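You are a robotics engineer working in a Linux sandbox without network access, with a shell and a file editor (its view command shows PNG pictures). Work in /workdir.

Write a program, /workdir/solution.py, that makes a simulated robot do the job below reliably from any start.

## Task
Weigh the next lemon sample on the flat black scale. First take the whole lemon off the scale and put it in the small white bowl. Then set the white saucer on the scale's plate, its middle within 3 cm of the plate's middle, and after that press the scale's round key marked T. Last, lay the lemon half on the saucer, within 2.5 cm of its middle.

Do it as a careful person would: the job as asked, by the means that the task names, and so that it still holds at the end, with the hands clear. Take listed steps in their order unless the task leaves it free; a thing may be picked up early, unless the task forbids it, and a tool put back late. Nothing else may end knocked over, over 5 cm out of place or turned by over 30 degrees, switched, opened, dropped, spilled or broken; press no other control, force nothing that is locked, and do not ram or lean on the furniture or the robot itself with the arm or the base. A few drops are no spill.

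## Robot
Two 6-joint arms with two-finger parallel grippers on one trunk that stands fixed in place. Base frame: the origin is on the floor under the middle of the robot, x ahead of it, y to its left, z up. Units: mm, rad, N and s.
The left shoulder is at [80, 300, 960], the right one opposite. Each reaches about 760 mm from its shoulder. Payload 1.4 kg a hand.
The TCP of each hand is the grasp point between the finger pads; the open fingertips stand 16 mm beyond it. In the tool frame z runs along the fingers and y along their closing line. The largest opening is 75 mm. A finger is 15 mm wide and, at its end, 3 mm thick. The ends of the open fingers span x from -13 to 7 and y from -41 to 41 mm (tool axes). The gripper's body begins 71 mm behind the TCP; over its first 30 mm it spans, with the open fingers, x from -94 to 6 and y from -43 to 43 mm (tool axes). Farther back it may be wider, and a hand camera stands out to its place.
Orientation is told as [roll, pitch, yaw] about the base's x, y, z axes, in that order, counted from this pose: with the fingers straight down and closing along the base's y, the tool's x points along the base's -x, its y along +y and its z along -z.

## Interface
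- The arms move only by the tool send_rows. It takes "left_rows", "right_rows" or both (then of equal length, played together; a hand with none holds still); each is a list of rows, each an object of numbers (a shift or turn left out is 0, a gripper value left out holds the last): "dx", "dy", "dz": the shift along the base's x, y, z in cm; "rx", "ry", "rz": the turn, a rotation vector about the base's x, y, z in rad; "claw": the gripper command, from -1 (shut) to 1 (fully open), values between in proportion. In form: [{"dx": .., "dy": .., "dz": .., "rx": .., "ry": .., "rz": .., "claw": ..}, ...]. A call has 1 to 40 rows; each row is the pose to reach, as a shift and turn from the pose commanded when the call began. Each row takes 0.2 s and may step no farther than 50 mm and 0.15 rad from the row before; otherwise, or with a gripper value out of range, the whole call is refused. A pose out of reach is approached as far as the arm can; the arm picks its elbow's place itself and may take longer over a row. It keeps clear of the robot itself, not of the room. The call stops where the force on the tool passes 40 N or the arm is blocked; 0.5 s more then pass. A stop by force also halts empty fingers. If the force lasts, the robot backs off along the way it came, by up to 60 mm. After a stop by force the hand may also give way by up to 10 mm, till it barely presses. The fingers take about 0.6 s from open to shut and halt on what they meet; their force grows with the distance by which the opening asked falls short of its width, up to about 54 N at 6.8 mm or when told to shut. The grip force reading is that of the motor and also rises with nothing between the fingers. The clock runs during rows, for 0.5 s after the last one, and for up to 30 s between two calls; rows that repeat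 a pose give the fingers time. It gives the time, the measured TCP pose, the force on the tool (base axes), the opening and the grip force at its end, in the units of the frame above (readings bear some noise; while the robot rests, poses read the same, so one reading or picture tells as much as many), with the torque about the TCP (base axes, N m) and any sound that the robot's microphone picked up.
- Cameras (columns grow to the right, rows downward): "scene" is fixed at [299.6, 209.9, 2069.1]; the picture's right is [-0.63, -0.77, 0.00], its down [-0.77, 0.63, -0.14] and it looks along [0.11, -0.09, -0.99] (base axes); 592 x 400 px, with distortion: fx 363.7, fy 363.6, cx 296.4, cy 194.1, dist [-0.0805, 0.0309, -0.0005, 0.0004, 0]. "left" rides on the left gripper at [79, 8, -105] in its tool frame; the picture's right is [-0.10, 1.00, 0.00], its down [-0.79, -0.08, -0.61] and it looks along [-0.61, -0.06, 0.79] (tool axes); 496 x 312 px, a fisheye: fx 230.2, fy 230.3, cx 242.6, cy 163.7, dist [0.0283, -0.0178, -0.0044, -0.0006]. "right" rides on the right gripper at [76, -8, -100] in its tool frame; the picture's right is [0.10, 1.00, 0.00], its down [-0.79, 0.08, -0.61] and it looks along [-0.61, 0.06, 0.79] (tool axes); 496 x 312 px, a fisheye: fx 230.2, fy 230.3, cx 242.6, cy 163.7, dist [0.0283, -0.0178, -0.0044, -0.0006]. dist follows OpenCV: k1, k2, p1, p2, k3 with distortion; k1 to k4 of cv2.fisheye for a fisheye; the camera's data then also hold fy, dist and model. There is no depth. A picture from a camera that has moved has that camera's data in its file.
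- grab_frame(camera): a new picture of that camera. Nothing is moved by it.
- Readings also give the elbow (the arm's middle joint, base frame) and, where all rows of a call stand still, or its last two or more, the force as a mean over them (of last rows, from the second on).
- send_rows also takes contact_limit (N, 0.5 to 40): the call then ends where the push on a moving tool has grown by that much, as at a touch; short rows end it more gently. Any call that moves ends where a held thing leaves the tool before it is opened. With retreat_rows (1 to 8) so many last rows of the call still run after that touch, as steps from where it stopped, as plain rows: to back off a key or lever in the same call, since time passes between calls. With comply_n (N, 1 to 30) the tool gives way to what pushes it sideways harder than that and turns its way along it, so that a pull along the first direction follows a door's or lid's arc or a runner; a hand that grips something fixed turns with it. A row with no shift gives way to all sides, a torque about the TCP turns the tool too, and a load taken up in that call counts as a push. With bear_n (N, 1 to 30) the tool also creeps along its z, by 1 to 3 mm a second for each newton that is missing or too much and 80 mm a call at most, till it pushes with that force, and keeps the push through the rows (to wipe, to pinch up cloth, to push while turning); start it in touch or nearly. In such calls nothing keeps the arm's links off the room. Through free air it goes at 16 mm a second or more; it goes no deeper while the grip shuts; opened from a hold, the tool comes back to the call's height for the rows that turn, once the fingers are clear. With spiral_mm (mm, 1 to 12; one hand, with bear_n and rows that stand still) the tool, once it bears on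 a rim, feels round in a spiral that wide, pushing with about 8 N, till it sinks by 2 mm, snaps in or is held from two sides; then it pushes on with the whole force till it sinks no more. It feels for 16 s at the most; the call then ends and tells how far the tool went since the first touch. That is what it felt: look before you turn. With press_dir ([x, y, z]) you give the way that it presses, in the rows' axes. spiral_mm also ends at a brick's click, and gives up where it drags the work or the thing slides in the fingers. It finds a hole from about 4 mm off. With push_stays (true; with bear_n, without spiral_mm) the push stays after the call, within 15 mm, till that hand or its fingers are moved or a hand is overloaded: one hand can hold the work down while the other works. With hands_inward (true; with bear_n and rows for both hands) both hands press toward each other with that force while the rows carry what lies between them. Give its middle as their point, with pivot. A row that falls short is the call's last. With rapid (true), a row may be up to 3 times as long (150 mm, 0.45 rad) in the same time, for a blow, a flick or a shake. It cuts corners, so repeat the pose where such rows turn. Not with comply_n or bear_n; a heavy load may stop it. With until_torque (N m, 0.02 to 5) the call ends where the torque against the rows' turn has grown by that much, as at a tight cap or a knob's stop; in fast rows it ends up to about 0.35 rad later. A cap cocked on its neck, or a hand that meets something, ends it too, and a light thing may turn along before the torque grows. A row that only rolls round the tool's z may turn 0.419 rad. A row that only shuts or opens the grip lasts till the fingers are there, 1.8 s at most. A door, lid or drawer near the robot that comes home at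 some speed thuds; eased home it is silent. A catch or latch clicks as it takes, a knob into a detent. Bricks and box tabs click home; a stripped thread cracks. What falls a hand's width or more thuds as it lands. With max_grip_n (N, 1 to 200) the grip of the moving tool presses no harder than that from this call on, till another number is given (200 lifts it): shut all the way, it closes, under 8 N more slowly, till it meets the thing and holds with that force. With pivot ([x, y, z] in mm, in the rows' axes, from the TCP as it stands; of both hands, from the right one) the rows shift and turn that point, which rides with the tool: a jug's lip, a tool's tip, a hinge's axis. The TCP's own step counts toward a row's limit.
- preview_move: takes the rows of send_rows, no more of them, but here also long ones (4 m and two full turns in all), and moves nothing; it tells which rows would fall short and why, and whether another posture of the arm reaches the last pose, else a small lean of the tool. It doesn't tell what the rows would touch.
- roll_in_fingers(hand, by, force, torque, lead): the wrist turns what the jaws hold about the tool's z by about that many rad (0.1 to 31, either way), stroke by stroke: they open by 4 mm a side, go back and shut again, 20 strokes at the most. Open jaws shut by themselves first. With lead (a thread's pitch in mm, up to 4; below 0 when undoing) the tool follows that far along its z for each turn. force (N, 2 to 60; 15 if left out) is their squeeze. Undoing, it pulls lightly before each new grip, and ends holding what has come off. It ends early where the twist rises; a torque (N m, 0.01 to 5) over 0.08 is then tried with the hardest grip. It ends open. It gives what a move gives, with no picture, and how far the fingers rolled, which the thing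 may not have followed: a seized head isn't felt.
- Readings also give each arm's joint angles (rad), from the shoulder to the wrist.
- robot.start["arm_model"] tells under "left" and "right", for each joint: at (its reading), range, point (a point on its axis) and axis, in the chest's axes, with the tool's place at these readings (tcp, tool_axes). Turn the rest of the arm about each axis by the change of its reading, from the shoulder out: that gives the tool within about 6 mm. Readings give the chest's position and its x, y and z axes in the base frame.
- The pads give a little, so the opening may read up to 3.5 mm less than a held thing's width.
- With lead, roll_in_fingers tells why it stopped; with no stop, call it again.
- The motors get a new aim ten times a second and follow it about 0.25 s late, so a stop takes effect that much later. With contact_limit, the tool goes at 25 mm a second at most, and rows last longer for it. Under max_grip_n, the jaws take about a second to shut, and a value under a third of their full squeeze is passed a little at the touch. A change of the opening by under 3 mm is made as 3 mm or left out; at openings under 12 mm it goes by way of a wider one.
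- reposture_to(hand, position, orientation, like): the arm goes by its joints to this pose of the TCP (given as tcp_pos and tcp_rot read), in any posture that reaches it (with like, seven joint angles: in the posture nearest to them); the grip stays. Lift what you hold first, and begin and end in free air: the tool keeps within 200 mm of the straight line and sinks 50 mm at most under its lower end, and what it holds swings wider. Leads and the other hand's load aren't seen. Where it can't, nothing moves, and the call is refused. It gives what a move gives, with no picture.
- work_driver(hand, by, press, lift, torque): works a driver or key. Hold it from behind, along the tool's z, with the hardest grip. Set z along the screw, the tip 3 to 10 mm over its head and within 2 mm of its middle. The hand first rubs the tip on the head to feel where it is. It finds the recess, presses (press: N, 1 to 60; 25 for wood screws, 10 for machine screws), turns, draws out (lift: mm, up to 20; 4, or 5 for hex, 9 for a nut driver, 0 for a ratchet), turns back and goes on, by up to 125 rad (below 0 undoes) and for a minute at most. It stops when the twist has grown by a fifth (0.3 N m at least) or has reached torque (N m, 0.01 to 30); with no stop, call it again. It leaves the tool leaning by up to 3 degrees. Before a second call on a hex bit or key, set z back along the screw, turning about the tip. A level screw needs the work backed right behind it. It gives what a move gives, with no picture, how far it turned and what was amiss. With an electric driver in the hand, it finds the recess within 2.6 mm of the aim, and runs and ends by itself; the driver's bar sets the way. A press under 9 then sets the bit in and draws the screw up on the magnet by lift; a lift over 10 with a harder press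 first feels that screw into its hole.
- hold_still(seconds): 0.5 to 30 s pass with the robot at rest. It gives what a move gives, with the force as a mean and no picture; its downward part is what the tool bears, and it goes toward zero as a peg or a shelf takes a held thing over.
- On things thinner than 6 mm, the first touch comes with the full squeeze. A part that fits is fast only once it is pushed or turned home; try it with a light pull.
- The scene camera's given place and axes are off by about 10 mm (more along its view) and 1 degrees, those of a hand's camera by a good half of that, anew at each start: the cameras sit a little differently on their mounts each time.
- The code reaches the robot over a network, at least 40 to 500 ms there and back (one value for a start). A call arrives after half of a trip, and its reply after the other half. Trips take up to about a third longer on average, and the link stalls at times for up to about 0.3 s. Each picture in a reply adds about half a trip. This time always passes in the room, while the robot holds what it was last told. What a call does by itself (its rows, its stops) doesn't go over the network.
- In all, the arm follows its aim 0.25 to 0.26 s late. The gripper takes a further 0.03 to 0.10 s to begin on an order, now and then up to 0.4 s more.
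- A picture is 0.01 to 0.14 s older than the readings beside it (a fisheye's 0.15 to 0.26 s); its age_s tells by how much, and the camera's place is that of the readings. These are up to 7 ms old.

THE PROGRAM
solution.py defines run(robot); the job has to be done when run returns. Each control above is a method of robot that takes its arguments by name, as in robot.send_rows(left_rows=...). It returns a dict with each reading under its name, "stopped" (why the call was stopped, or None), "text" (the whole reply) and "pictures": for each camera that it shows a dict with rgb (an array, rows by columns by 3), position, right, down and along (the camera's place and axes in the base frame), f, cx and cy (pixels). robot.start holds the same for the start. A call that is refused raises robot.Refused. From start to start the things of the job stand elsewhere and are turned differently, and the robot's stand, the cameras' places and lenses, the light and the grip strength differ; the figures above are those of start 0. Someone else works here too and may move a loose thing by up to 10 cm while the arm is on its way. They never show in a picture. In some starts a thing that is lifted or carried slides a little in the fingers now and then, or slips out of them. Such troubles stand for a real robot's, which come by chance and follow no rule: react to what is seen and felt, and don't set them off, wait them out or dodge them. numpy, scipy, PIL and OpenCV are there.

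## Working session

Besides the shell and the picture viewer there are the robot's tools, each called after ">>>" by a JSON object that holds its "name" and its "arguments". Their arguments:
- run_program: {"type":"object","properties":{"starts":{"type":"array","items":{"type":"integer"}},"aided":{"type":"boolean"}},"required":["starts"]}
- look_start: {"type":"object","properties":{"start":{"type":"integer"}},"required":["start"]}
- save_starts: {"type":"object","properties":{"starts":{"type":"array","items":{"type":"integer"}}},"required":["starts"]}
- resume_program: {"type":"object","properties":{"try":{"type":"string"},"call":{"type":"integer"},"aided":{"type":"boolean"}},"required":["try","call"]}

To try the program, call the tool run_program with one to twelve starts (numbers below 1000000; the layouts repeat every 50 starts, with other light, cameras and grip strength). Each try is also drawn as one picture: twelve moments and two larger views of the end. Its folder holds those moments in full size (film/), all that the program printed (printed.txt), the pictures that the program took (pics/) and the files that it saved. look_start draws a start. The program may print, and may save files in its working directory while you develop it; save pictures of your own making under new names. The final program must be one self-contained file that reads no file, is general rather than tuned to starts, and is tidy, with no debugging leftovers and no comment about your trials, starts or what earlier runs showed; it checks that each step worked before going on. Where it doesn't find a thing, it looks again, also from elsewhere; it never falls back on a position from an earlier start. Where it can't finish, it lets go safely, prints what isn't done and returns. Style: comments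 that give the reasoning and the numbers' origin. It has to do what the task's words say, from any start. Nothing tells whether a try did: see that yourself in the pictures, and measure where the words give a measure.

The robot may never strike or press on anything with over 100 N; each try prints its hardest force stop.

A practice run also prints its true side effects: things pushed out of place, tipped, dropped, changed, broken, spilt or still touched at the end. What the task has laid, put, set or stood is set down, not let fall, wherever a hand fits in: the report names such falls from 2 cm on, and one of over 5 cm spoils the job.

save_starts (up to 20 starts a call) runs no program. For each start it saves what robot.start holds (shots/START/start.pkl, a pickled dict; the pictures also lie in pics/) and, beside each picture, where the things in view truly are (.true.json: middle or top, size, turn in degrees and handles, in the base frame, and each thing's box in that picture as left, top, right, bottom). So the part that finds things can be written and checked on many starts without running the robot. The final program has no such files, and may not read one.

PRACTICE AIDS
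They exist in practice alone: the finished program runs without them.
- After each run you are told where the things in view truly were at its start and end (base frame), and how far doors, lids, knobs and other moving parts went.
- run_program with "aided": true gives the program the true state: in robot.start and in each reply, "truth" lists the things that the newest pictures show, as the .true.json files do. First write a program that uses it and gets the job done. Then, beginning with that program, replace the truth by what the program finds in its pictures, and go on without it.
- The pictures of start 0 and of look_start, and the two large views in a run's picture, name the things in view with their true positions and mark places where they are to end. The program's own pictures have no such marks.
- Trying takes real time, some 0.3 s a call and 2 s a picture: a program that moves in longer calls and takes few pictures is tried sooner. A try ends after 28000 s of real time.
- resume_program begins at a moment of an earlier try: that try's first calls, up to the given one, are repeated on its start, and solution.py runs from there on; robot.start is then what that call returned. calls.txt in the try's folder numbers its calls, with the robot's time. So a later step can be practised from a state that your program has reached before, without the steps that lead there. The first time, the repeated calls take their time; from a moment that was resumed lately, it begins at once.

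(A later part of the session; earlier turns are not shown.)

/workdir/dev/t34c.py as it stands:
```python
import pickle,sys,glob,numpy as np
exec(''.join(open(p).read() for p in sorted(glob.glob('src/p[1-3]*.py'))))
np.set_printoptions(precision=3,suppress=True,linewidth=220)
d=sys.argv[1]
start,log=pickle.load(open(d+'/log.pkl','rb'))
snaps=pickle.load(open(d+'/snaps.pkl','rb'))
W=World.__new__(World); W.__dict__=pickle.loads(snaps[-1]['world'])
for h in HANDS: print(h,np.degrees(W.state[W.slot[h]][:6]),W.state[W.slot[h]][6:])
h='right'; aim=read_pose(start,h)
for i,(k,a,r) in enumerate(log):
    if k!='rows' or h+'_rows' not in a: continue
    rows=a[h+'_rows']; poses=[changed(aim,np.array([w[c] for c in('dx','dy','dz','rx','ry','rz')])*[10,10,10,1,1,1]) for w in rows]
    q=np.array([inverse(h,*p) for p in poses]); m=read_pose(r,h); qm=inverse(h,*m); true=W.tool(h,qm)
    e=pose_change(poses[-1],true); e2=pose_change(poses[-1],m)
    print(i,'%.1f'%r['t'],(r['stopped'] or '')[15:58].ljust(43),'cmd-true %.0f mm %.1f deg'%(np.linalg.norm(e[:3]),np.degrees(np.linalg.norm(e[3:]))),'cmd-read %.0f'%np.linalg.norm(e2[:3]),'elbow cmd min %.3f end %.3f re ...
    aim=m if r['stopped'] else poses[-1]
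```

>>> {"name": "run_program", "arguments": {"starts": [34,43,45,46,47], "aided": true}}

```text
start 34: the program ran to its end; ended at 258 s after 127 calls; force stops 0; side effects: none; picture: runs/017_start34/film.png
truly, at the start (base frame, mm): lemon middle [627.0, -9.0, 966.0]; sugar bowl middle [681.0, -220.0, 941.0], turned -90.0 degrees; saucer middle [505.0, 257.0, 930.0], turned 106.0 degrees; kitchen scale pan top [629.0, 0.0, 938.0], turned -90.0 degrees; kitchen scale tare button middle [525.0, -55.0, 939.0], slid to -0.0 (shut 0.0, open 2.0); lemon half middle [512.0, -253.0, 939.0], turned 80.0 degrees; blender start key middle [516.0, 430.0, 982.0], slid to -0.0 (shut 0.0, open 4.0); blender jar middle [613.0, 430.0, 1165.0], turned -90.0 degrees; blender sound hood middle [616.0, 430.0, 1288.0], turned to -0.0 degrees (shut 0.0, open 95.0); kitchen scale middle [611.0, 0.0, 929.0], turned -90.0 degrees
truly, at the end (base frame, mm): lemon middle [675.0, -223.0, 953.0]; sugar bowl middle [680.0, -221.0, 941.0], turned -89.0 degrees; saucer middle [633.0, 3.0, 948.0], turned 9.0 degrees; kitchen scale pan top [629.0, 0.0, 938.0], turned -90.0 degrees; kitchen scale tare button middle [525.0, -55.0, 939.0], slid to -0.0 (shut 0.0, open 2.0); lemon half middle [512.0, -253.0, 939.0], turned 80.0 degrees; blender start key middle [516.0, 430.0, 982.0], slid to -0.0 (shut 0.0, open 4.0); blender jar middle [613.0, 430.0, 1165.0], turned -90.0 degrees
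truly, parts that move: kitchen scale tare button slides from 0 (shut) to 2 (open) mm: -0 at the start, -0 to 1.9 on the way, -0 at the end; blender start key slides from 0 (shut) to 4 (open) mm: -0 at the start, -0 to -0 on the way, -0 at the end; blender sound hood turns from 0 (shut) to 95 (open) degrees: -0 at the start, -0 to -0 on the way, -0 at the end
Setback: the right arm was stopped: stopped in row 7 (right hand): the arm was blocked; the commanded pose is now the measured one.
Setback: the right arm was stopped: stopped in row 7 (right hand): the arm was blocked; the commanded pose is now the measured one.
Setback: the right arm was stopped: stopped in row 25 (right hand): the arm was blocked; the commanded pose is now the measured one.
Setback: the right arm was stopped: stopped in row 7 (right hand): the arm was blocked; the commanded pose is now the measured one.
Setback: the right arm was stopped: stopped in row 6 (right hand): the arm was blocked; the commanded pose is now the measured one.
Setback: the right arm was stopped: stopped in row 8 (right hand): the arm was blocked; the commanded pose is now the measured one.
Setback: the right arm was stopped: stopped in row 8 (right hand): the arm was blocked; the commanded pose is now the measured one.
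Setback: the right arm was stopped: stopped in row 7 (right hand): the arm was blocked; the commanded pose is now the measured one.
Setback: the right arm was stopped: stopped in row 7 (right hand): the arm was blocked; the commanded pose is now the measured one.
Setback: the right arm was stopped: stopped in row 7 (right hand): the arm was blocked; the commanded pose is now the measured one.
Setback: the right arm was stopped: stopped in row 7 (right hand): the arm was blocked; the commanded pose is now the measured one.
Not done: the lemon half onto the saucer.

start 43: the program ran to its end; ended at 234 s after 102 calls; force stops 0; side effects: none; picture: runs/017_start43/film.png
truly, at the start (base frame, mm): lemon middle [596.0, 47.0, 966.0]; sugar bowl middle [628.0, -278.0, 941.0], turned 19.0 degrees; saucer middle [604.0, 339.0, 930.0], turned -170.0 degrees; kitchen scale pan top [598.0, 56.0, 938.0], turned -90.0 degrees; kitchen scale tare button middle [494.0, 1.0, 939.0], slid to -0.0 (shut 0.0, open 2.0); lemon half middle [448.0, -202.0, 939.0], turned 16.0 degrees; kitchen scale middle [580.0, 56.0, 929.0], turned -90.0 degrees; whole milk carton middle [522.0, 287.0, 602.0], turned -89.0 degrees; soy drink carton middle [522.0, 399.0, 602.0], turned -90.0 degrees; oat drink carton middle [520.0, 176.0, 602.0], turned -91.0 degrees; cold brew bottle middle [523.0, -266.0, 573.0], turned -91.0 degrees; blender start key middle [616.0, 530.0, 982.0], slid to -0.0 (shut 0.0, open 4.0); cold brew bottle middle [523.0, -360.0, 573.0], turned -89.0 degrees; cold brew bottle middle [522.0, -174.0, 573.0], turned -89.0 degrees; bottle fridge door middle [410.0, -222.0, 490.0], turned to 0.0 degrees (shut 0.0, open 100.0); milk fridge door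 middle [410.0, 398.0, 490.0], turned to 0.0 degrees (shut 0.0, open 100.0)
truly, at the end (base frame, mm): lemon middle [623.0, -279.0, 953.0]; sugar bowl middle [629.0, -278.0, 941.0], turned 19.0 degrees; saucer middle [597.0, 53.0, 948.0], turned 167.0 degrees; kitchen scale pan top [598.0, 56.0, 938.0], turned -90.0 degrees; kitchen scale tare button middle [494.0, 1.0, 939.0], slid to -0.0 (shut 0.0, open 2.0); lemon half middle [598.0, 55.0, 963.0], turned 36.0 degrees; kitchen scale middle [580.0, 56.0, 929.0], turned -90.0 degrees; blender start key middle [616.0, 530.0, 982.0], slid to -0.0 (shut 0.0, open 4.0)
truly, parts that move: kitchen scale tare button slides from 0 (shut) to 2 (open) mm: -0 at the start, -0 to 2 on the way, -0 at the end; blender start key slides from 0 (shut) to 4 (open) mm: -0 at the start, -0 to -0 on the way, -0 at the end; bottle fridge door turns from 0 (shut) to 100 (open) degrees: 0 at the start, 0 to 0 on the way, 0 at the end; milk fridge door turns from 0 (shut) to 100 (open) degrees: 0 at the start, 0 to 0 on the way, 0 at the end; kettle lid turns from 0 (shut) to 82 (open) degrees: -0 at the start, -0 to -0 on the way, -0 at the end; kettle switch turns from 0 (shut) to 14 (open) degrees: 0 at the start, 0 to 0 on the way, 0 at the end; blender sound hood turns from 0 (shut) to 95 (open) degrees: -0 at the start, -0 to -0 on the way, -0 at the end

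start 45: the program ran to its end; ended at 231 s after 95 calls; force stops 0; side effects: none; picture: runs/017_start45/film.png
truly, at the start (base frame, mm): lemon middle [596.0, -25.0, 966.0]; sugar bowl middle [632.0, -349.0, 941.0], turned -64.0 degrees; saucer middle [488.0, 217.0, 930.0], turned 162.0 degrees; kitchen scale pan top [598.0, -16.0, 938.0], turned -90.0 degrees; kitchen scale tare button middle [494.0, -71.0, 939.0], slid to -0.0 (shut 0.0, open 2.0); lemon half middle [442.0, -217.0, 939.0], turned -125.0 degrees; blender start key middle [616.0, 380.0, 982.0], slid to -0.0 (shut 0.0, open 4.0); oat drink carton middle [520.0, 361.0, 602.0], turned -91.0 degrees; soy drink carton middle [522.0, 249.0, 602.0], turned -90.0 degrees; cold brew bottle middle [522.0, -324.0, 573.0], turned -89.0 degrees; kitchen scale middle [580.0, -16.0, 929.0], turned -90.0 degrees; cold brew bottle middle [522.0, -231.0, 573.0], turned -93.0 degrees; whole milk carton middle [522.0, 137.0, 602.0], turned -89.0 degrees; whole milk carton middle [523.0, 473.0, 602.0], turned -90.0 degrees; cold brew bottle middle [523.0, -416.0, 573.0], turned -91.0 degrees; milk fridge door middle [410.0, 248.0, 490.0], turned to 0.0 degrees (shut 0.0, open 100.0)
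truly, at the end (base frame, mm): lemon middle [626.0, -350.0, 953.0]; sugar bowl middle [631.0, -349.0, 941.0], turned -63.0 degrees; saucer middle [600.0, -16.0, 948.0], turned 144.0 degrees; kitchen scale pan top [598.0, -16.0, 938.0], turned -90.0 degrees; kitchen scale tare button middle [494.0, -71.0, 939.0], slid to -0.0 (shut 0.0, open 2.0); lemon half middle [598.0, -15.0, 963.0], turned -124.0 degrees; blender start key middle [616.0, 380.0, 982.0], slid to -0.0 (shut 0.0, open 4.0); kitchen scale middle [580.0, -16.0, 929.0], turned -90.0 degrees
truly, parts that move: kitchen scale tare button slides from 0 (shut) to 2 (open) mm: -0 at the start, -0 to 1.1 on the way, -0 at the end; blender start key slides from 0 (shut) to 4 (open) mm: -0 at the start, -0 to -0 on the way, -0 at the end; milk fridge door turns from 0 (shut) to 100 (open) degrees: 0 at the start, 0 to 0 on the way, 0 at the end; bottle fridge door turns from 0 (shut) to 100 (open) degrees: 0 at the start, 0 to 0 on the way, 0 at the end; kettle lid turns from 0 (shut) to 82 (open) degrees: -0 at the start, -0 to -0 on the way, -0 at the end

start 46: the program ran to its end; ended at 232 s after 97 calls; force stops 0; side effects: none; picture: runs/017_start46/film.png
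truly, at the start (base frame, mm): lemon middle [608.0, -109.0, 966.0]; sugar bowl middle [662.0, -320.0, 941.0], turned -90.0 degrees; saucer middle [441.0, 177.0, 930.0], turned -30.0 degrees; kitchen scale pan top [610.0, -100.0, 938.0], turned -90.0 degrees; kitchen scale tare button middle [506.0, -155.0, 939.0], slid to -0.0 (shut 0.0, open 2.0); lemon half middle [541.0, -414.0, 939.0], turned 43.0 degrees; blender start key middle [516.0, 330.0, 982.0], slid to -0.0 (shut 0.0, open 4.0); blender jar middle [613.0, 330.0, 1165.0], turned -90.0 degrees; blender sound hood middle [616.0, 330.0, 1288.0], turned to -0.0 degrees (shut 0.0, open 95.0); spare blender jar middle [608.0, 545.0, 1015.0], turned -90.0 degrees
truly, at the end (base frame, mm): lemon middle [656.0, -322.0, 953.0]; sugar bowl middle [661.0, -321.0, 941.0], turned -89.0 degrees; saucer middle [610.0, -103.0, 948.0], turned -70.0 degrees; kitchen scale pan top [610.0, -100.0, 938.0], turned -90.0 degrees; kitchen scale tare button middle [506.0, -155.0, 939.0], slid to -0.0 (shut 0.0, open 2.0); lemon half middle [608.0, -103.0, 963.0], turned 124.0 degrees; blender start key middle [516.0, 330.0, 982.0], slid to -0.0 (shut 0.0, open 4.0); blender jar middle [613.0, 330.0, 1165.0], turned -90.0 degrees; kitchen scale middle [592.0, -100.0, 929.0], turned -90.0 degrees; blender sound hood middle [616.0, 330.0, 1288.0], turned to -0.0 degrees (shut 0.0, open 95.0); spare blender jar middle [608.0, 545.0, 1015.0], turned -90.0 degrees
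truly, parts that move: kitchen scale tare button slides from 0 (shut) to 2 (open) mm: -0 at the start, -0 to 2 on the way, -0 at the end; blender start key slides from 0 (shut) to 4 (open) mm: -0 at the start, -0 to -0 on the way, -0 at the end; blender sound hood turns from 0 (shut) to 95 (open) degrees: -0 at the start, -0 to -0 on the way, -0 at the end; kettle lid turns from 0 (shut) to 82 (open) degrees: -0 at the start, -0 to -0 on the way, -0 at the end; kettle switch turns from 0 (shut) to 14 (open) degrees: 0 at the start, 0 to 0 on the way, 0 at the end
Setback: the half is not as it was.

start 47: the program ran to its end; ended at 243 s after 106 calls; force stops 0; side effects: none; picture: runs/017_start47/film.png
truly, at the start (base frame, mm): lemon middle [618.0, -59.0, 966.0]; sugar bowl middle [672.0, -270.0, 941.0], turned -90.0 degrees; saucer middle [487.0, 280.0, 930.0], turned 75.0 degrees; kitchen scale pan top [620.0, -50.0, 938.0], turned -90.0 degrees; kitchen scale tare button middle [516.0, -105.0, 939.0], slid to -0.0 (shut 0.0, open 2.0); lemon half middle [501.0, -317.0, 939.0], turned -57.0 degrees; blender start key middle [566.0, 380.0, 982.0], slid to -0.0 (shut 0.0, open 4.0); blender jar middle [663.0, 380.0, 1165.0], turned -90.0 degrees; blender sound hood middle [666.0, 380.0, 1288.0], turned to -0.0 degrees (shut 0.0, open 95.0)
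truly, at the end (base frame, mm): lemon middle [666.0, -273.0, 953.0]; sugar bowl middle [671.0, -271.0, 941.0], turned -89.0 degrees; saucer middle [623.0, -48.0, 948.0], turned 54.0 degrees; kitchen scale pan top [620.0, -50.0, 938.0], turned -90.0 degrees; kitchen scale tare button middle [516.0, -105.0, 939.0], slid to -0.0 (shut 0.0, open 2.0); lemon half middle [622.0, -47.0, 963.0], turned -23.0 degrees; blender start key middle [566.0, 380.0, 982.0], slid to -0.0 (shut 0.0, open 4.0); kitchen scale middle [602.0, -50.0, 929.0], turned -90.0 degrees; blender jar middle [663.0, 380.0, 1165.0], turned -90.0 degrees
truly, parts that move: kitchen scale tare button slides from 0 (shut) to 2 (open) mm: -0 at the start, -0 to 2 on the way, -0 at the end; blender start key slides from 0 (shut) to 4 (open) mm: -0 at the start, -0 to -0 on the way, -0 at the end; blender sound hood turns from 0 (shut) to 95 (open) degrees: -0 at the start, -0 to -0 on the way, -0 at the end
```

```bash
cd /workdir; grep -v "in hand" runs/017_start34/trace.txt | sed -e 's/the commanded pose is now the measured one//g' -e "s/\['stopped in.*//" | cut -c1-200 | sed -n '24,150p'
```

```text
[ 42.3]   view 4 right saucer:s(100,100)[-3.8 -3.2 -3.6] bowl:h half:h scale:U(100,82)[-2.3 -3.2  0. ] lemon:s(100,80)[-3.6 -0.9 -0.5]
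[ 45.5]   glide right [607.3 -45.2 988.4] err [-1.1  0.5 -0.6] [-0.   0.2  0.2] F [-5.8, -3.6, -1.9]
[ 45.5]   view 5 right saucer:s(95,100)[-3.7 -2.3 -1.8] bowl:h half:h scale:s(100,95)[-1.8 -2.1  0. ] lemon:s(100,77)[-4.2  0.2 -0.2]
[ 47.8]   glide right [616.4 -23.6 974. ] err [1.2 0.1 2.8] [-0.2 -0.3  0.3] F [-6.2, -3.5, -1.3]
[ 47.8]   view 6 right saucer:s(86,100)[-3.7 -2.  -1.1] bowl:h half:h scale:s(100,93)[-1.8 -1.7  0. ] lemon:s(100,70)[-3.7  1.  -0. ]
[ 50.0]   glide right [623.3  -9.2 964.4] err [1.6 0.1 1.1] [ 0.5 -0.2 -0.4] F [6.2, 1.8, 2.3]
[ 50.0]   search right lemon False 
[ 50.0]   view 7 right saucer:s(84,87)[-3.8 -2.  -0.7] bowl:h half:h scale:s(100,96)[-1.9 -1.4  0. ] lemon:U(100,57)[-3.9  1.1 -0.1]
[ 50.0]   view 8 scene lemon:h
[ 54.3]   fingers right 0 -> 54.0 force 23.1
[ 59.7]   !! stopped in row 7 (right hand): the arm was blocked;  
[ 59.7] SETBACK the right arm was stopped: stopped in row 7 (right hand): the arm was blocked; 
[ 59.7] RECOVER  
[ 59.7] SURVEY  
[ 59.7]   view 9 scene saucer:s(100,100)[-3.8 -2.1 -0.7] bowl:s(100,100)[-2.4  1.   3.2] half:s(77,100)[-1.5 -0.3  2.1] scale:s(100,100)[-2.2 -1.5  0. ]
[ 59.7] PUT RIGHT LEMON 
[ 59.7]   plan put c2.2 [ 674.3 -219.2  967.1] tilt48 side-10 roll9 spare22 
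[ 68.4]   travel right [ 674.3 -219.2 1017.1] err [-1.5  0.8 -3.5]
[ 68.4]   view 10 right saucer:h half:h scale:h lemon:s(59,76)[2.1 0.  1.7] bowl:s(100,80)[-1.1 -0.2  3. ]
[ 68.4]   plan put c2.6 [ 672.7 -221.   965.7] tilt47 side-9 roll9 spare20 
[ 70.1]   glide right [ 672.7 -221.  1015.7] err [-1.   1.8  1.1] [-0.1  0.2  0. ] F [-0.4, 0.4, -1.7]
[ 70.1]   view 11 right saucer:h half:h scale:h lemon:s(59,85)[3.2 0.5 2.5] bowl:s(100,84)[-0.1 -0.3  3. ]
[ 70.1]   plan put c2.9 [ 672.8 -221.3  965.7] tilt47 side-9 roll9 spare20 
[ 72.9]   glide right [ 672.8 -221.3  975.7] err [ 1.6 -1.3  3. ] [ 0.7 -0.6 -0.2] F [-2.5, -0.5, -0.9]
[ 72.9]   view 12 right saucer:h half:h scale:h lemon:h(52,69) bowl:s(75,67)[-0.8 -0.4  2.6]
[ 72.9]   plan put c2.8 [ 672.1 -221.4  965.3] tilt47 side-9 roll9 spare21 
[ 72.9] LET_GO RIGHT LEMON 
[ 77.0]   fingers right 66 -> 65.8 force 0.0
[ 80.2]   glide right [ 647.3 -218.8 1020.1] err [ 2.5 -0.5 -0.6] [-0.1  0.2  0.2] F [1.6, -0.9, -1.7]
[ 86.0]   travel right [ 260. -300. 1040.] err [-3.1  2.6  1.4]
[ 86.0] SURVEY  
[ 86.0]   view 13 scene saucer:s(100,100)[-2.9 -1.4 -0.8] bowl:s(100,100)[0.6 1.7 3.1] lemon:s(98,100)[1.4 2.4 1. ] half:s(100,100)[0.5 0.7 2.1] scale:s(100,100)[-0.4 -0.7  0. ]
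[ 86.0] PICK RIGHT SAUCER c0.6 [493.7 184.5 942.3] tilt66 side30 roll-104 spare90
[ 98.7]   travel right [481.6 103.1 978.9] err [  7.2 -11.    2.6]
[ 98.7]   view 14 right bowl:h lemon:h half:h scale:s(66,97)[-0.9 -0.2  0. ] saucer:s(96,100)[-2.7 -0.2 -0.1]
[102.0]   glide right [487.3 144.9 960.9] err [-0.6  0.3 -0.7] [ 0.1 -0.  -0.1] F [-0.9, -2.5, 0.9]
[102.0]   view 15 right bowl:h lemon:h half:h scale:h saucer:s(93,100)[-3.8  1.4  0.2]
[104.4]   glide right [489.8 170.9 950.2] err [-0.6 -0.6 -1.8] [ 0.1 -0.   0.1] F [-2.9, -3.9, 0.7]
[104.4]   view 16 right bowl:h lemon:h half:h scale:h saucer:s(91,100)[-4.3  2.3  0.3]
[106.5]   glide right [491.7 188.  942.9] err [-0.3 -0.1  1.3] [-0.  -0.3  0.1] F [-3.2, -4.7, 0.0]
[106.5]   view 17 right bowl:h lemon:h half:h scale:h saucer:s(89,94)[-4.4  2.7  0.3]
[108.2]   fingers right 0 -> 1.7 force 50.7
[110.7]   !! stopped in row 7 (right hand): the arm was blocked;  
[114.2]   !! stopped in row 7 (right hand): the arm was blocked;  
[114.2] SETBACK the right arm was stopped: stopped in row 7 (right hand): the arm was blocked; 
[114.2] RECOVER  
[114.2] SURVEY  
[114.2]   view 18 scene bowl:s(88,100)[0.2 2.2 1.6] lemon:s(100,100)[0.8 2.8 0.1] half:s(100,100)[-0.1  1.4  1. ] scale:s(100,100)[-0.8  0.1  0. ]
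[114.2] PUT RIGHT SAUCER 
[114.2]   plan put c0.2 [570.3 -42.5 963.6] tilt69 side-1 roll-89 spare181 
[121.6]   !! stopped in row 25 (right hand): the arm was blocked;  
[121.6] SETBACK the right arm was stopped: stopped in row 25 (right hand): the arm was blocked; 
[121.6] RECOVER  
[121.6] SURVEY  
[121.6]   view 19 scene bowl:s(88,100)[-0.   2.3  1.7] lemon:s(98,100)[ 0.8  2.9 -0.6] half:s(100,100)[-0.2  1.6  1.1] scale:s(43,100)[-0.6 -0.1  0. ]
[121.6] PUT RIGHT SAUCER 
[121.6]   plan put c0.8 [556.8  -8.1 963.6] tilt69 side-41 roll-71 spare125 
[126.7]   travel right [556.8  -8.1 985.6] err [ -2.2  -3.1 -15.7]
[126.7]   view 20 right bowl:h lemon:h half:h saucer:s(79,93)[-6.8 -1.   4.1] scale:s(75,93)[-1.7  0.8  0. ]
[126.7]   plan put c0.5 [554.1  -9.3 959.2] tilt69 side-41 roll-69 spare129 
[129.4]   !! stopped in row 7 (right hand): the arm was blocked;  
[129.4] SETBACK the right arm was stopped: stopped in row 7 (right hand): the arm was blocked; 
[129.4] RECOVER  
[129.4] SURVEY  
[129.4]   view 21 scene bowl:s(88,100)[-0.3  2.5  1.7] lemon:s(98,100)[ 0.8  3.  -1.3] half:s(100,100)[-0.3  1.8  1. ] scale:h
[129.4]   view 22 left scale:h
[129.4]   view 23 right scale:s(71,90)[-1.9  0.8  0. ]
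[129.4] PUT RIGHT SAUCER 
[129.4]   plan put c2.0 [555.8  19.6 959.9] tilt69 side-63 roll-45 spare34 
[134.4]   travel right [555.8  19.6 981.9] err [ 0.7  1.4 -3.9]
[134.4]   view 24 right bowl:h lemon:h half:h saucer:s(79,93)[-7.3 -0.4  1.8] scale:s(100,100)[-3.4  0.6  0. ]
[134.4]   plan put c1.1 [553.5  18.6 958.5] tilt70 side-64 roll-45 spare40 
[136.8]   !! stopped in row 6 (right hand): the arm was blocked;  
[136.8] SETBACK the right arm was stopped: stopped in row 6 (right hand): the arm was blocked; 
[136.8] RECOVER  
[136.8] SURVEY  
[136.8]   view 25 scene bowl:s(88,98)[-0.6  2.6  1.7] lemon:s(98,100)[ 0.9  3.1 -1.9] half:s(100,100)[-0.4  1.9  1.2] scale:s(68,100)[-1.6  0.4  0. ]
[136.8] PUT RIGHT SAUCER 
[136.8]   plan put c2.3 [590.5 -64.8 960.2] tilt69 side33 roll-104 spare160 
[146.0]   travel right [590.5 -64.8 982.2] err [ -4.1  -4.5 -12.3]
[146.0]   search right scale False 
[146.0]   view 26 right bowl:h lemon:h half:h saucer:s(79,98)[-4.4 -3.7  2.6] scale:h
[146.0]   view 27 scene scale:s(100,100)
[146.0]   plan put c0.3 [590.4 -65.5 958. ] tilt70 side33 roll-103 spare162 
[153.2]   !! stopped in row 8 (right hand): the arm was blocked;  
[153.2] SETBACK the right arm was stopped: stopped in row 8 (right hand): the arm was blocked; 
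[153.2] RECOVER  
[153.2] SURVEY  
[153.2]   view 28 scene bowl:s(88,92)[-0.7  2.7  1.8] lemon:s(100,96)[ 1.1  3.1 -2.5] half:s(77,100)[-0.4  1.8  1.2] scale:s(100,100)
[153.2] PUT RIGHT SAUCER 
[153.2]   plan put c4.0 [558.6 -29.  959.7] tilt69 side-22 roll-80 spare169 
[159.4]   !! stopped in row 19 (right hand): the arm was blocked;  
[159.4]   travel right [558.6 -29.  981.7] err [ -3.4  -2.7 -14.9]
[159.4]   view 29 right bowl:h lemon:h half:h saucer:s(79,100)[-4.6 -0.9  2.5] scale:s(41,91)[-1.8  0.6  0.1]
[159.4]   plan put c0.2 [557.3 -29.  958.7] tilt68 side-22 roll-80 spare168 
[163.2]   !! stopped in row 8 (right hand): the arm was blocked;  
[163.2] SETBACK the right arm was stopped: stopped in row 8 (right hand): the arm was blocked; 
[163.2] RECOVER  
[163.2] SURVEY  
[163.2]   view 30 scene bowl:s(88,100)[-1.   2.8  1.8] lemon:s(98,100)[ 1.   3.2 -3.1] half:s(100,100)[-0.6  2.2  1.2] scale:h
[163.2]   search left scale False 
[163.2]   view 31 left scale:M(79,80)[-1.9  0.7  0.1]
[163.2]   view 32 right scale:s(46,92)[-2.   0.8  0.1]
[163.2] PUT RIGHT SAUCER 
[163.2]   plan put c5.1 [589.3 -65.7 957.8] tilt69 side33 roll-104 spare162 
[169.3]   travel right [589.3 -65.7 979.8] err [ -5.8  -3.3 -15.5]
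[169.3]   search right scale False 
[169.3]   view 33 right bowl:h lemon:h half:h saucer:s(79,93)[-3.9 -2.9  1.2] scale:h
[169.3]   view 34 scene scale:s(100,98)
[169.3]   plan put c0.2 [589.7 -66.3 959.4] tilt69 side33 roll-104 spare161 
[175.5]   !! stopped in row 7 (right hand): the arm was blocked;  
[175.5] SETBACK the right arm was stopped: stopped in row 7 (right hand): the arm was blocked; 
[175.5] RECOVER  
[175.5] SURVEY  
[175.5]   view 35 scene bowl:s(88,90)[-1.2  2.9  1.9] lemon:s(100,91)[ 1.2  3.2 -3.6] half:s(71,100)[-0.6  2.1  1.2] scale:s(100,100)
[175.5] PUT RIGHT SAUCER 
[175.5]   plan put c5.4 [553.9  19.5 959.4] tilt69 side-63 roll-45 spare35 
[184.6]   travel right [553.9  19.5 981.4] err [4.4 3.2 0.9]
[184.6]   view 36 right bowl:h lemon:h half:h saucer:s(79,91)[-4.6 -0.2  1.6] scale:s(100,100)[-2.6  0.4  0.1]
[184.6]   plan put c1.1 [552.7  19.3 960.5] tilt69 side-64 roll-44 spare36 
[187.3]   !! stopped in row 7 (right hand): the arm was blocked;  
[187.3] SETBACK the right arm was stopped: stopped in row 7 (right hand): the arm was blocked; 
[187.3] RECOVER  
[187.3] SURVEY  
[187.3]   view 37 scene bowl:s(89,100)[-1.4  3.   1.9] lemon:s(100,100)[ 1.2  3.3 -4.1] half:s(100,100)[-0.8  2.4  1.3] scale:s(68,100)[-1.9  0.5  0.1]
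[187.3] PUT RIGHT SAUCER 
[187.3]   plan put c7.1 [566.7 -47.  960.5] tilt69 side-0 roll-89 spare187 
```

```bash
cd /workdir; python3 dev/t34c.py runs/017_start34 | cut -c1-170 | tail -75; grep -c . v/plan18.txt; grep -E "NONE|RELAY" v/plan18.txt | cut -c1-150
```

```text
left [-0.307  0.325  0.03   1.082  0.691  2.859] [ 0.827 -2.781 -0.861]
right [-0.414  0.372  1.155  9.314  2.56  -1.976] [37.379 -4.709 -4.857]
1 8.4                                             cmd-true 15 mm 11.3 deg cmd-read 2 elbow cmd min 1.603 end 1.922 read 1.915 meanF 3
5 22.1                                             cmd-true 46 mm 11.2 deg cmd-read 3 elbow cmd min 1.869 end 1.889 read 1.882 meanF 3
7 25.1                                             cmd-true 46 mm 11.7 deg cmd-read 3 elbow cmd min 1.896 end 2.034 read 2.026 meanF 4
9 29.1                                             cmd-true 20 mm 10.5 deg cmd-read 2 elbow cmd min 1.925 end 1.941 read 1.940 meanF 1
11 42.3                                             cmd-true 40 mm 9.4 deg cmd-read 5 elbow cmd min 1.276 end 1.276 read 1.289 meanF 4
13 45.5                                             cmd-true 41 mm 9.6 deg cmd-read 4 elbow cmd min 1.182 end 1.182 read 1.194 meanF 8
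15 47.8                                             cmd-true 40 mm 9.6 deg cmd-read 6 elbow cmd min 1.113 end 1.113 read 1.105 meanF 8
17 50.0                                             cmd-true 40 mm 9.2 deg cmd-read 8 elbow cmd min 1.066 end 1.066 read 1.063 meanF 4
20 54.3                                             cmd-true 42 mm 9.4 deg cmd-read 6 elbow cmd min 1.066 end 1.066 read 1.065 meanF 3
21 57.3                                             cmd-true 67 mm 12.3 deg cmd-read 22 elbow cmd min 0.975 end 0.975 read 0.983 meanF 7
22 59.7 7 (right hand): the arm was blocked; the co cmd-true 79 mm 14.5 deg cmd-read 33 elbow cmd min 0.966 end 0.966 read 0.986 meanF 6
24 68.4                                             cmd-true 46 mm 12.2 deg cmd-read 4 elbow cmd min 0.975 end 0.975 read 0.964 meanF 2
26 70.1                                             cmd-true 55 mm 13.2 deg cmd-read 10 elbow cmd min 0.973 end 0.973 read 0.954 meanF 2
28 72.9                                             cmd-true 38 mm 11.5 deg cmd-read 7 elbow cmd min 0.989 end 1.062 read 1.032 meanF 1
30 75.6                                             cmd-true 52 mm 12.5 deg cmd-read 8 elbow cmd min 1.064 end 1.103 read 1.085 meanF 9
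31 77.0                                             cmd-true 47 mm 11.3 deg cmd-read 4 elbow cmd min 1.103 end 1.103 read 1.087 meanF 9
32 80.2                                             cmd-true 51 mm 11.8 deg cmd-read 8 elbow cmd min 1.059 end 1.059 read 1.033 meanF 3
33 86.0                                             cmd-true 14 mm 9.8 deg cmd-read 10 elbow cmd min 1.079 end 1.969 read 1.937 meanF 3
35 95.1                                             cmd-true 48 mm 9.8 deg cmd-read 7 elbow cmd min 1.969 end 2.015 read 2.000 meanF 0
36 98.7                                             cmd-true 44 mm 9.6 deg cmd-read 12 elbow cmd min 1.856 end 1.856 read 1.829 meanF 6
38 102.0                                             cmd-true 49 mm 9.8 deg cmd-read 11 elbow cmd min 1.772 end 1.772 read 1.750 meanF 4
40 104.4                                             cmd-true 50 mm 9.3 deg cmd-read 12 elbow cmd min 1.670 end 1.670 read 1.655 meanF 8
42 106.5                                             cmd-true 49 mm 9.3 deg cmd-read 14 elbow cmd min 1.593 end 1.593 read 1.579 meanF 8
44 108.2                                             cmd-true 52 mm 9.6 deg cmd-read 11 elbow cmd min 1.593 end 1.593 read 1.581 meanF 6
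45 110.7 7 (right hand): the arm was blocked; the co cmd-true 77 mm 12.4 deg cmd-read 19 elbow cmd min 1.559 end 1.559 read 1.551 meanF 4
46 114.2 7 (right hand): the arm was blocked; the co cmd-true 86 mm 13.6 deg cmd-read 29 elbow cmd min 1.542 end 1.542 read 1.550 meanF 5
48 121.6 25 (right hand): the arm was blocked; the c cmd-true 76 mm 15.6 deg cmd-read 23 elbow cmd min 1.562 end 2.041 read 2.061 meanF 5
50 126.7                                             cmd-true 66 mm 16.2 deg cmd-read 15 elbow cmd min 1.709 end 1.709 read 1.725 meanF 5
52 129.4 7 (right hand): the arm was blocked; the co cmd-true 84 mm 19.5 deg cmd-read 36 elbow cmd min 1.722 end 1.736 read 1.746 meanF 5
56 134.4                                             cmd-true 48 mm 13.2 deg cmd-read 2 elbow cmd min 1.017 end 1.017 read 1.040 meanF 12
58 136.8 6 (right hand): the arm was blocked; the co cmd-true 65 mm 17.0 deg cmd-read 25 elbow cmd min 1.036 end 1.077 read 1.077 meanF 9
60 146.0                                             cmd-true 61 mm 13.2 deg cmd-read 8 elbow cmd min 1.084 end 1.983 read 1.988 meanF 2
63 153.2 8 (right hand): the arm was blocked; the co cmd-true 82 mm 17.2 deg cmd-read 31 elbow cmd min 1.968 end 1.968 read 1.994 meanF 5
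65 159.4 19 (right hand): the arm was blocked; the c cmd-true 69 mm 16.9 deg cmd-read 15 elbow cmd min 1.966 end 1.966 read 1.976 meanF 3
67 163.2 8 (right hand): the arm was blocked; the co cmd-true 79 mm 15.4 deg cmd-read 25 elbow cmd min 1.960 end 1.960 read 1.974 meanF 4
71 169.3                                             cmd-true 63 mm 12.4 deg cmd-read 11 elbow cmd min 1.966 end 1.988 read 2.001 meanF 4
74 175.5 7 (right hand): the arm was blocked; the co cmd-true 93 mm 17.7 deg cmd-read 42 elbow cmd min 1.951 end 1.951 read 1.975 meanF 3
76 184.6                                             cmd-true 47 mm 16.4 deg cmd-read 5 elbow cmd min 1.039 end 1.039 read 1.031 meanF 4
78 187.3 7 (right hand): the arm was blocked; the co cmd-true 61 mm 18.8 deg cmd-read 21 elbow cmd min 1.053 end 1.071 read 1.059 meanF 4
80 194.8 26 (right hand): the arm was blocked; the c cmd-true 69 mm 13.9 deg cmd-read 14 elbow cmd min 1.068 end 2.090 read 2.093 meanF 1
83 203.8 7 (right hand): the arm was blocked; the co cmd-true 76 mm 14.5 deg cmd-read 21 elbow cmd min 2.070 end 2.070 read 2.085 meanF 4
85 208.9                                             cmd-true 63 mm 15.3 deg cmd-read 12 elbow cmd min 1.698 end 1.698 read 1.718 meanF 8
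87 211.5 7 (right hand): the arm was blocked; the co cmd-true 84 mm 19.8 deg cmd-read 37 elbow cmd min 1.698 end 1.699 read 1.722 meanF 4
91 216.7                                             cmd-true 48 mm 13.9 deg cmd-read 3 elbow cmd min 1.010 end 1.010 read 1.005 meanF 10
93 218.4                                             cmd-true 49 mm 12.9 deg cmd-read 5 elbow cmd min 1.023 end 1.028 read 1.015 meanF 5
95 220.1                                             cmd-true 54 mm 14.3 deg cmd-read 13 elbow cmd min 1.037 end 1.064 read 1.059 meanF 9
97 222.5                                             cmd-true 42 mm 12.4 deg cmd-read 6 elbow cmd min 1.065 end 1.079 read 1.073 meanF 5
98 224.0                                             cmd-true 42 mm 12.3 deg cmd-read 6 elbow cmd min 1.079 end 1.079 read 1.074 meanF 2
99 227.2                                             cmd-true 48 mm 12.7 deg cmd-read 5 elbow cmd min 1.050 end 1.050 read 1.033 meanF 2
100 233.8                                             cmd-true 9 mm 10.5 deg cmd-read 12 elbow cmd min 1.066 end 1.946 read 1.883 meanF 3
102 239.7                                             cmd-true 30 mm 9.6 deg cmd-read 15 elbow cmd min 1.045 end 1.045 read 0.992 meanF 9
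104 242.2                                             cmd-true 31 mm 10.1 deg cmd-read 14 elbow cmd min 1.014 end 1.014 read 0.949 meanF 7
106 244.2                                             cmd-true 38 mm 12.1 deg cmd-read 3 elbow cmd min 1.039 end 1.114 read 1.035 meanF 8
107 245.7                                             cmd-true 38 mm 12.0 deg cmd-read 3 elbow cmd min 1.115 end 1.117 read 1.042 meanF 6
108 248.1                                             cmd-true 29 mm 10.5 deg cmd-read 14 elbow cmd min 1.122 end 1.213 read 1.139 meanF 8
109 251.3                                             cmd-true 30 mm 10.1 deg cmd-read 15 elbow cmd min 1.010 end 1.010 read 0.927 meanF 1
110 252.7                                             cmd-true 30 mm 10.1 deg cmd-read 15 elbow cmd min 1.010 end 1.010 read 0.927 meanF 1
112 258.4                                             cmd-true 10 mm 10.4 deg cmd-read 13 elbow cmd min 1.031 end 2.008 read 1.945 meanF 2
202
35 half r 2.1s RELAY [ -40. -160.  -18.] pick c0.3 tilt24 side0 roll-0 spare67 | put c0.0 tilt24 side0 roll-1 spare40 theta 0
48 half r 0.7s RELAY [  40. -160.  -18.] pick c0.3 tilt39 side0 roll-0 spare29 | put c0.0 tilt39 side1 roll-1 spare27 theta 0
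```

```bash
cd /workdir && ls && ls src dev runs | head -120 && wc -l src/*.py && cat dev/build.sh
```

```text
dev
pics
replay
runs
shots
solution.py
src
src_bak_013
src_bak_015
start0
v
dev:
ann.sh
ba.pkl
ba.py
build.sh
cam0.py
debug.py
ed.py
errm.py
errm2.py
ex1.py
ex2.py
ex3.py
fing.py
fing2.py
gaps.py
kin0.py
lag.py
lib.py
mont.py
mv0.py
reach.py
replay.py
scalemap.py
show.py
snap.py
t34.py
t34b.py
t34c.py
t_elb.py
t_elb2.py
t_elb3.py
t_hand.py
t_moved.py
t_plan.py
t_rind.py
t_scene.py
t_snap.py
truth.py

runs:
004_start0
005_start16
005_start23
005_start8
006_start8
007_start0
008_start0
008_start3
008_start8
009_start0
009_start28
009_start3
009_start48
010_start1
010_start18
010_start28
010_start35
010_start41
010_start42
010_start49
010_start6
011_start11
011_start15
011_start22
011_start24
011_start25
011_start27
011_start44
011_start9
012_start10
012_start12
012_start2
012_start27
012_start4
012_start5
012_start7
012_start74
013_start10
013_start13
013_start14
013_start16
013_start17
013_start19
013_start20
013_start21
013_start23
013_start26
014_start14
014_start17
014_start19
014_start21
014_start32
014_start35
014_start48
015_start29
015_start30
015_start31
015_start33
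015_start34
015_start36
015_start37
015_start38
015_start39
015_start40
016_start34
017_start34
017_start43
017_start45
017_start46
017_start47

src:
p1_geometry.py
p2_vision.py
p3_world.py
p4_planner.py
p5_arms.py
p6_job.py
  263 src/p1_geometry.py
  172 src/p2_vision.py
  408 src/p3_world.py
  273 src/p4_planner.py
   76 src/p5_arms.py
  331 src/p6_job.py
 1523 total
#!/bin/bash
cd /workdir
python3 - "$@" <<'P'
import glob,sys
s='\n\n'.join(open(p).read() for p in sorted(glob.glob('src/p*.py')))
if len(sys.argv)>1 and sys.argv[1]=='dev':
    s+=open('dev/debug.py').read()
    for a in sys.argv[2:]: s+='\n'+a+'\n'
open('solution.py','w').write(s); compile(s,'solution.py','exec')
P
```

```bash
cd /workdir && cat src/p5_arms.py
```

```text
# ---------------------------------------------------------------------------------------------
# Driving the soft arms
# ---------------------------------------------------------------------------------------------
# Friction stops each joint short of its aim, by 0.2 to 0.6 degrees as measured. The aim leads by
# 85 % of that, so that a correction falls a little short rather than swinging to and fro.
LEAD = 0.85 * np.array([0.2, 0.57, 0.4, 0.38, 0.35, 0.35]) * DEG
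# The most mm a row; with a turn of the lead on top, a row stays within its 50 mm and 0.15 rad.
BRISK, CARRYING, GENTLE = 28.0, 22.0, 10.0
MOST_ROWS = 40


class Arms:
    """Turns joint paths into rows, and keeps the commanded poses from which rows count."""

    def __init__(self, robot, world):
        self.robot, self.world = robot, world
        self.aim = {hand: forward(hand, world.joints[hand]) for hand in HANDS}
        self.lead = {hand: np.zeros(6) for hand in HANDS}

    def send(self, hand, aims, opening=None, **options):
        """Play rows through these commanded poses; gives the reply."""
        claw = {} if opening is None else {"claw": float(np.clip(2 * opening / OPEN - 1, -1, 1))}
        changes = [pose_change(aim, self.aim[hand]) / [10, 10, 10, 1, 1, 1] for aim in aims]
        rows = [dict(zip(("dx", "dy", "dz", "rx", "ry", "rz"), change.tolist()), **claw) for change in changes]
        try:
            reply = self.robot.send_rows(**{hand + "_rows": rows}, **options)
        except self.robot.Refused as refusal:
            raise Setback(f"a move was refused: {refusal}") from None
        self.world.note(reply)
        self.aim[hand] = aims[-1]
        if reply["stopped"] or "out of reach" in reply["text"]:  # the command is now where the arm comes to rest
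            self.world.note(self.robot.hold_still(seconds=0.5))
            for halted in {hand, *(other for other in HANDS if other in (reply["stopped"] or ""))}:
                self.aim[halted], self.lead[halted] = forward(halted, self.world.joints[halted]), np.zeros(6)
        return reply

    def aims_along(self, hand, path, pace, bearing):
        """Commanded poses that take the joints along a path, starting and ending softly.

        What the arm trails by now, beyond friction, is sag under a load or give under a push.
        While bearing, that is allowed for all the way; otherwise it is let off on the way.
        """
        last = self.world.joints[hand]
        sag = inverse(hand, *self.aim[hand]) - last - self.lead[hand]
        path = np.vstack([last, path])
        positions, axes = forward(hand, path)
        turns = np.linalg.norm(turn_of(axes[1:] @ axes[:-1].swapaxes(1, 2)), axis=1)
        steps = np.max([np.linalg.norm(np.diff(positions, axis=0), axis=1), 320 * turns,
                        200 * np.abs(np.diff(path, axis=0)).max(1)], 0)
        run = np.r_[0, np.cumsum(steps / pace + 0.1 / len(steps))]
        phase = np.linspace(0, np.pi, int(run[-1] * np.pi / 2) + (3 if bearing else 6))[1:]
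        aims = []
        for at in run[-1] * (1 - np.cos(phase)) / 2:
            joints = np.array([np.interp(at, run, column) for column in path.T])
            moved = np.abs(joints - last) > 0.0012  # under 1 mm at arm's length
            self.lead[hand] = np.where(moved, LEAD * np.sign(joints - last), self.lead[hand])
            last = np.where(moved, joints, last)
            aims.append(forward(hand, joints + self.lead[hand] + sag * (1 if bearing else 1 - at / run[-1])))
        return aims

    def follow(self, hand, path, pace, opening=None, bearing=True):
        world, aims = self.world, self.aims_along(hand, path, pace, bearing)
        aims += aims[-1:] * 2  # the arm trails by 0.25 s and a picture by as much again
        for first in range(0, len(aims), MOST_ROWS):
            part = aims[first:first + MOST_ROWS]
            stopped = self.send(hand, part, opening)["stopped"]
            # A hand that lies far from where it is read may be told blocked though it has got to its aim.
            if not stopped or "blocked" in stopped and np.linalg.norm(self.aim[hand][0] - part[-1][0]) < 20:
                continue
            # A straight arm reads its own friction as a large force; so this one is shorter than was thought.
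            if "force" in stopped and world.reach_left(hand, *world.tool(hand, path)).min() < 20:
                world.reach[hand] -= 6
            raise Setback(f"the {hand} arm was stopped: {stopped}")

    def set_fingers(self, hand, opening, force=200):
        self.send(hand, [self.aim[hand]] * 4, opening, max_grip_n=force)
```

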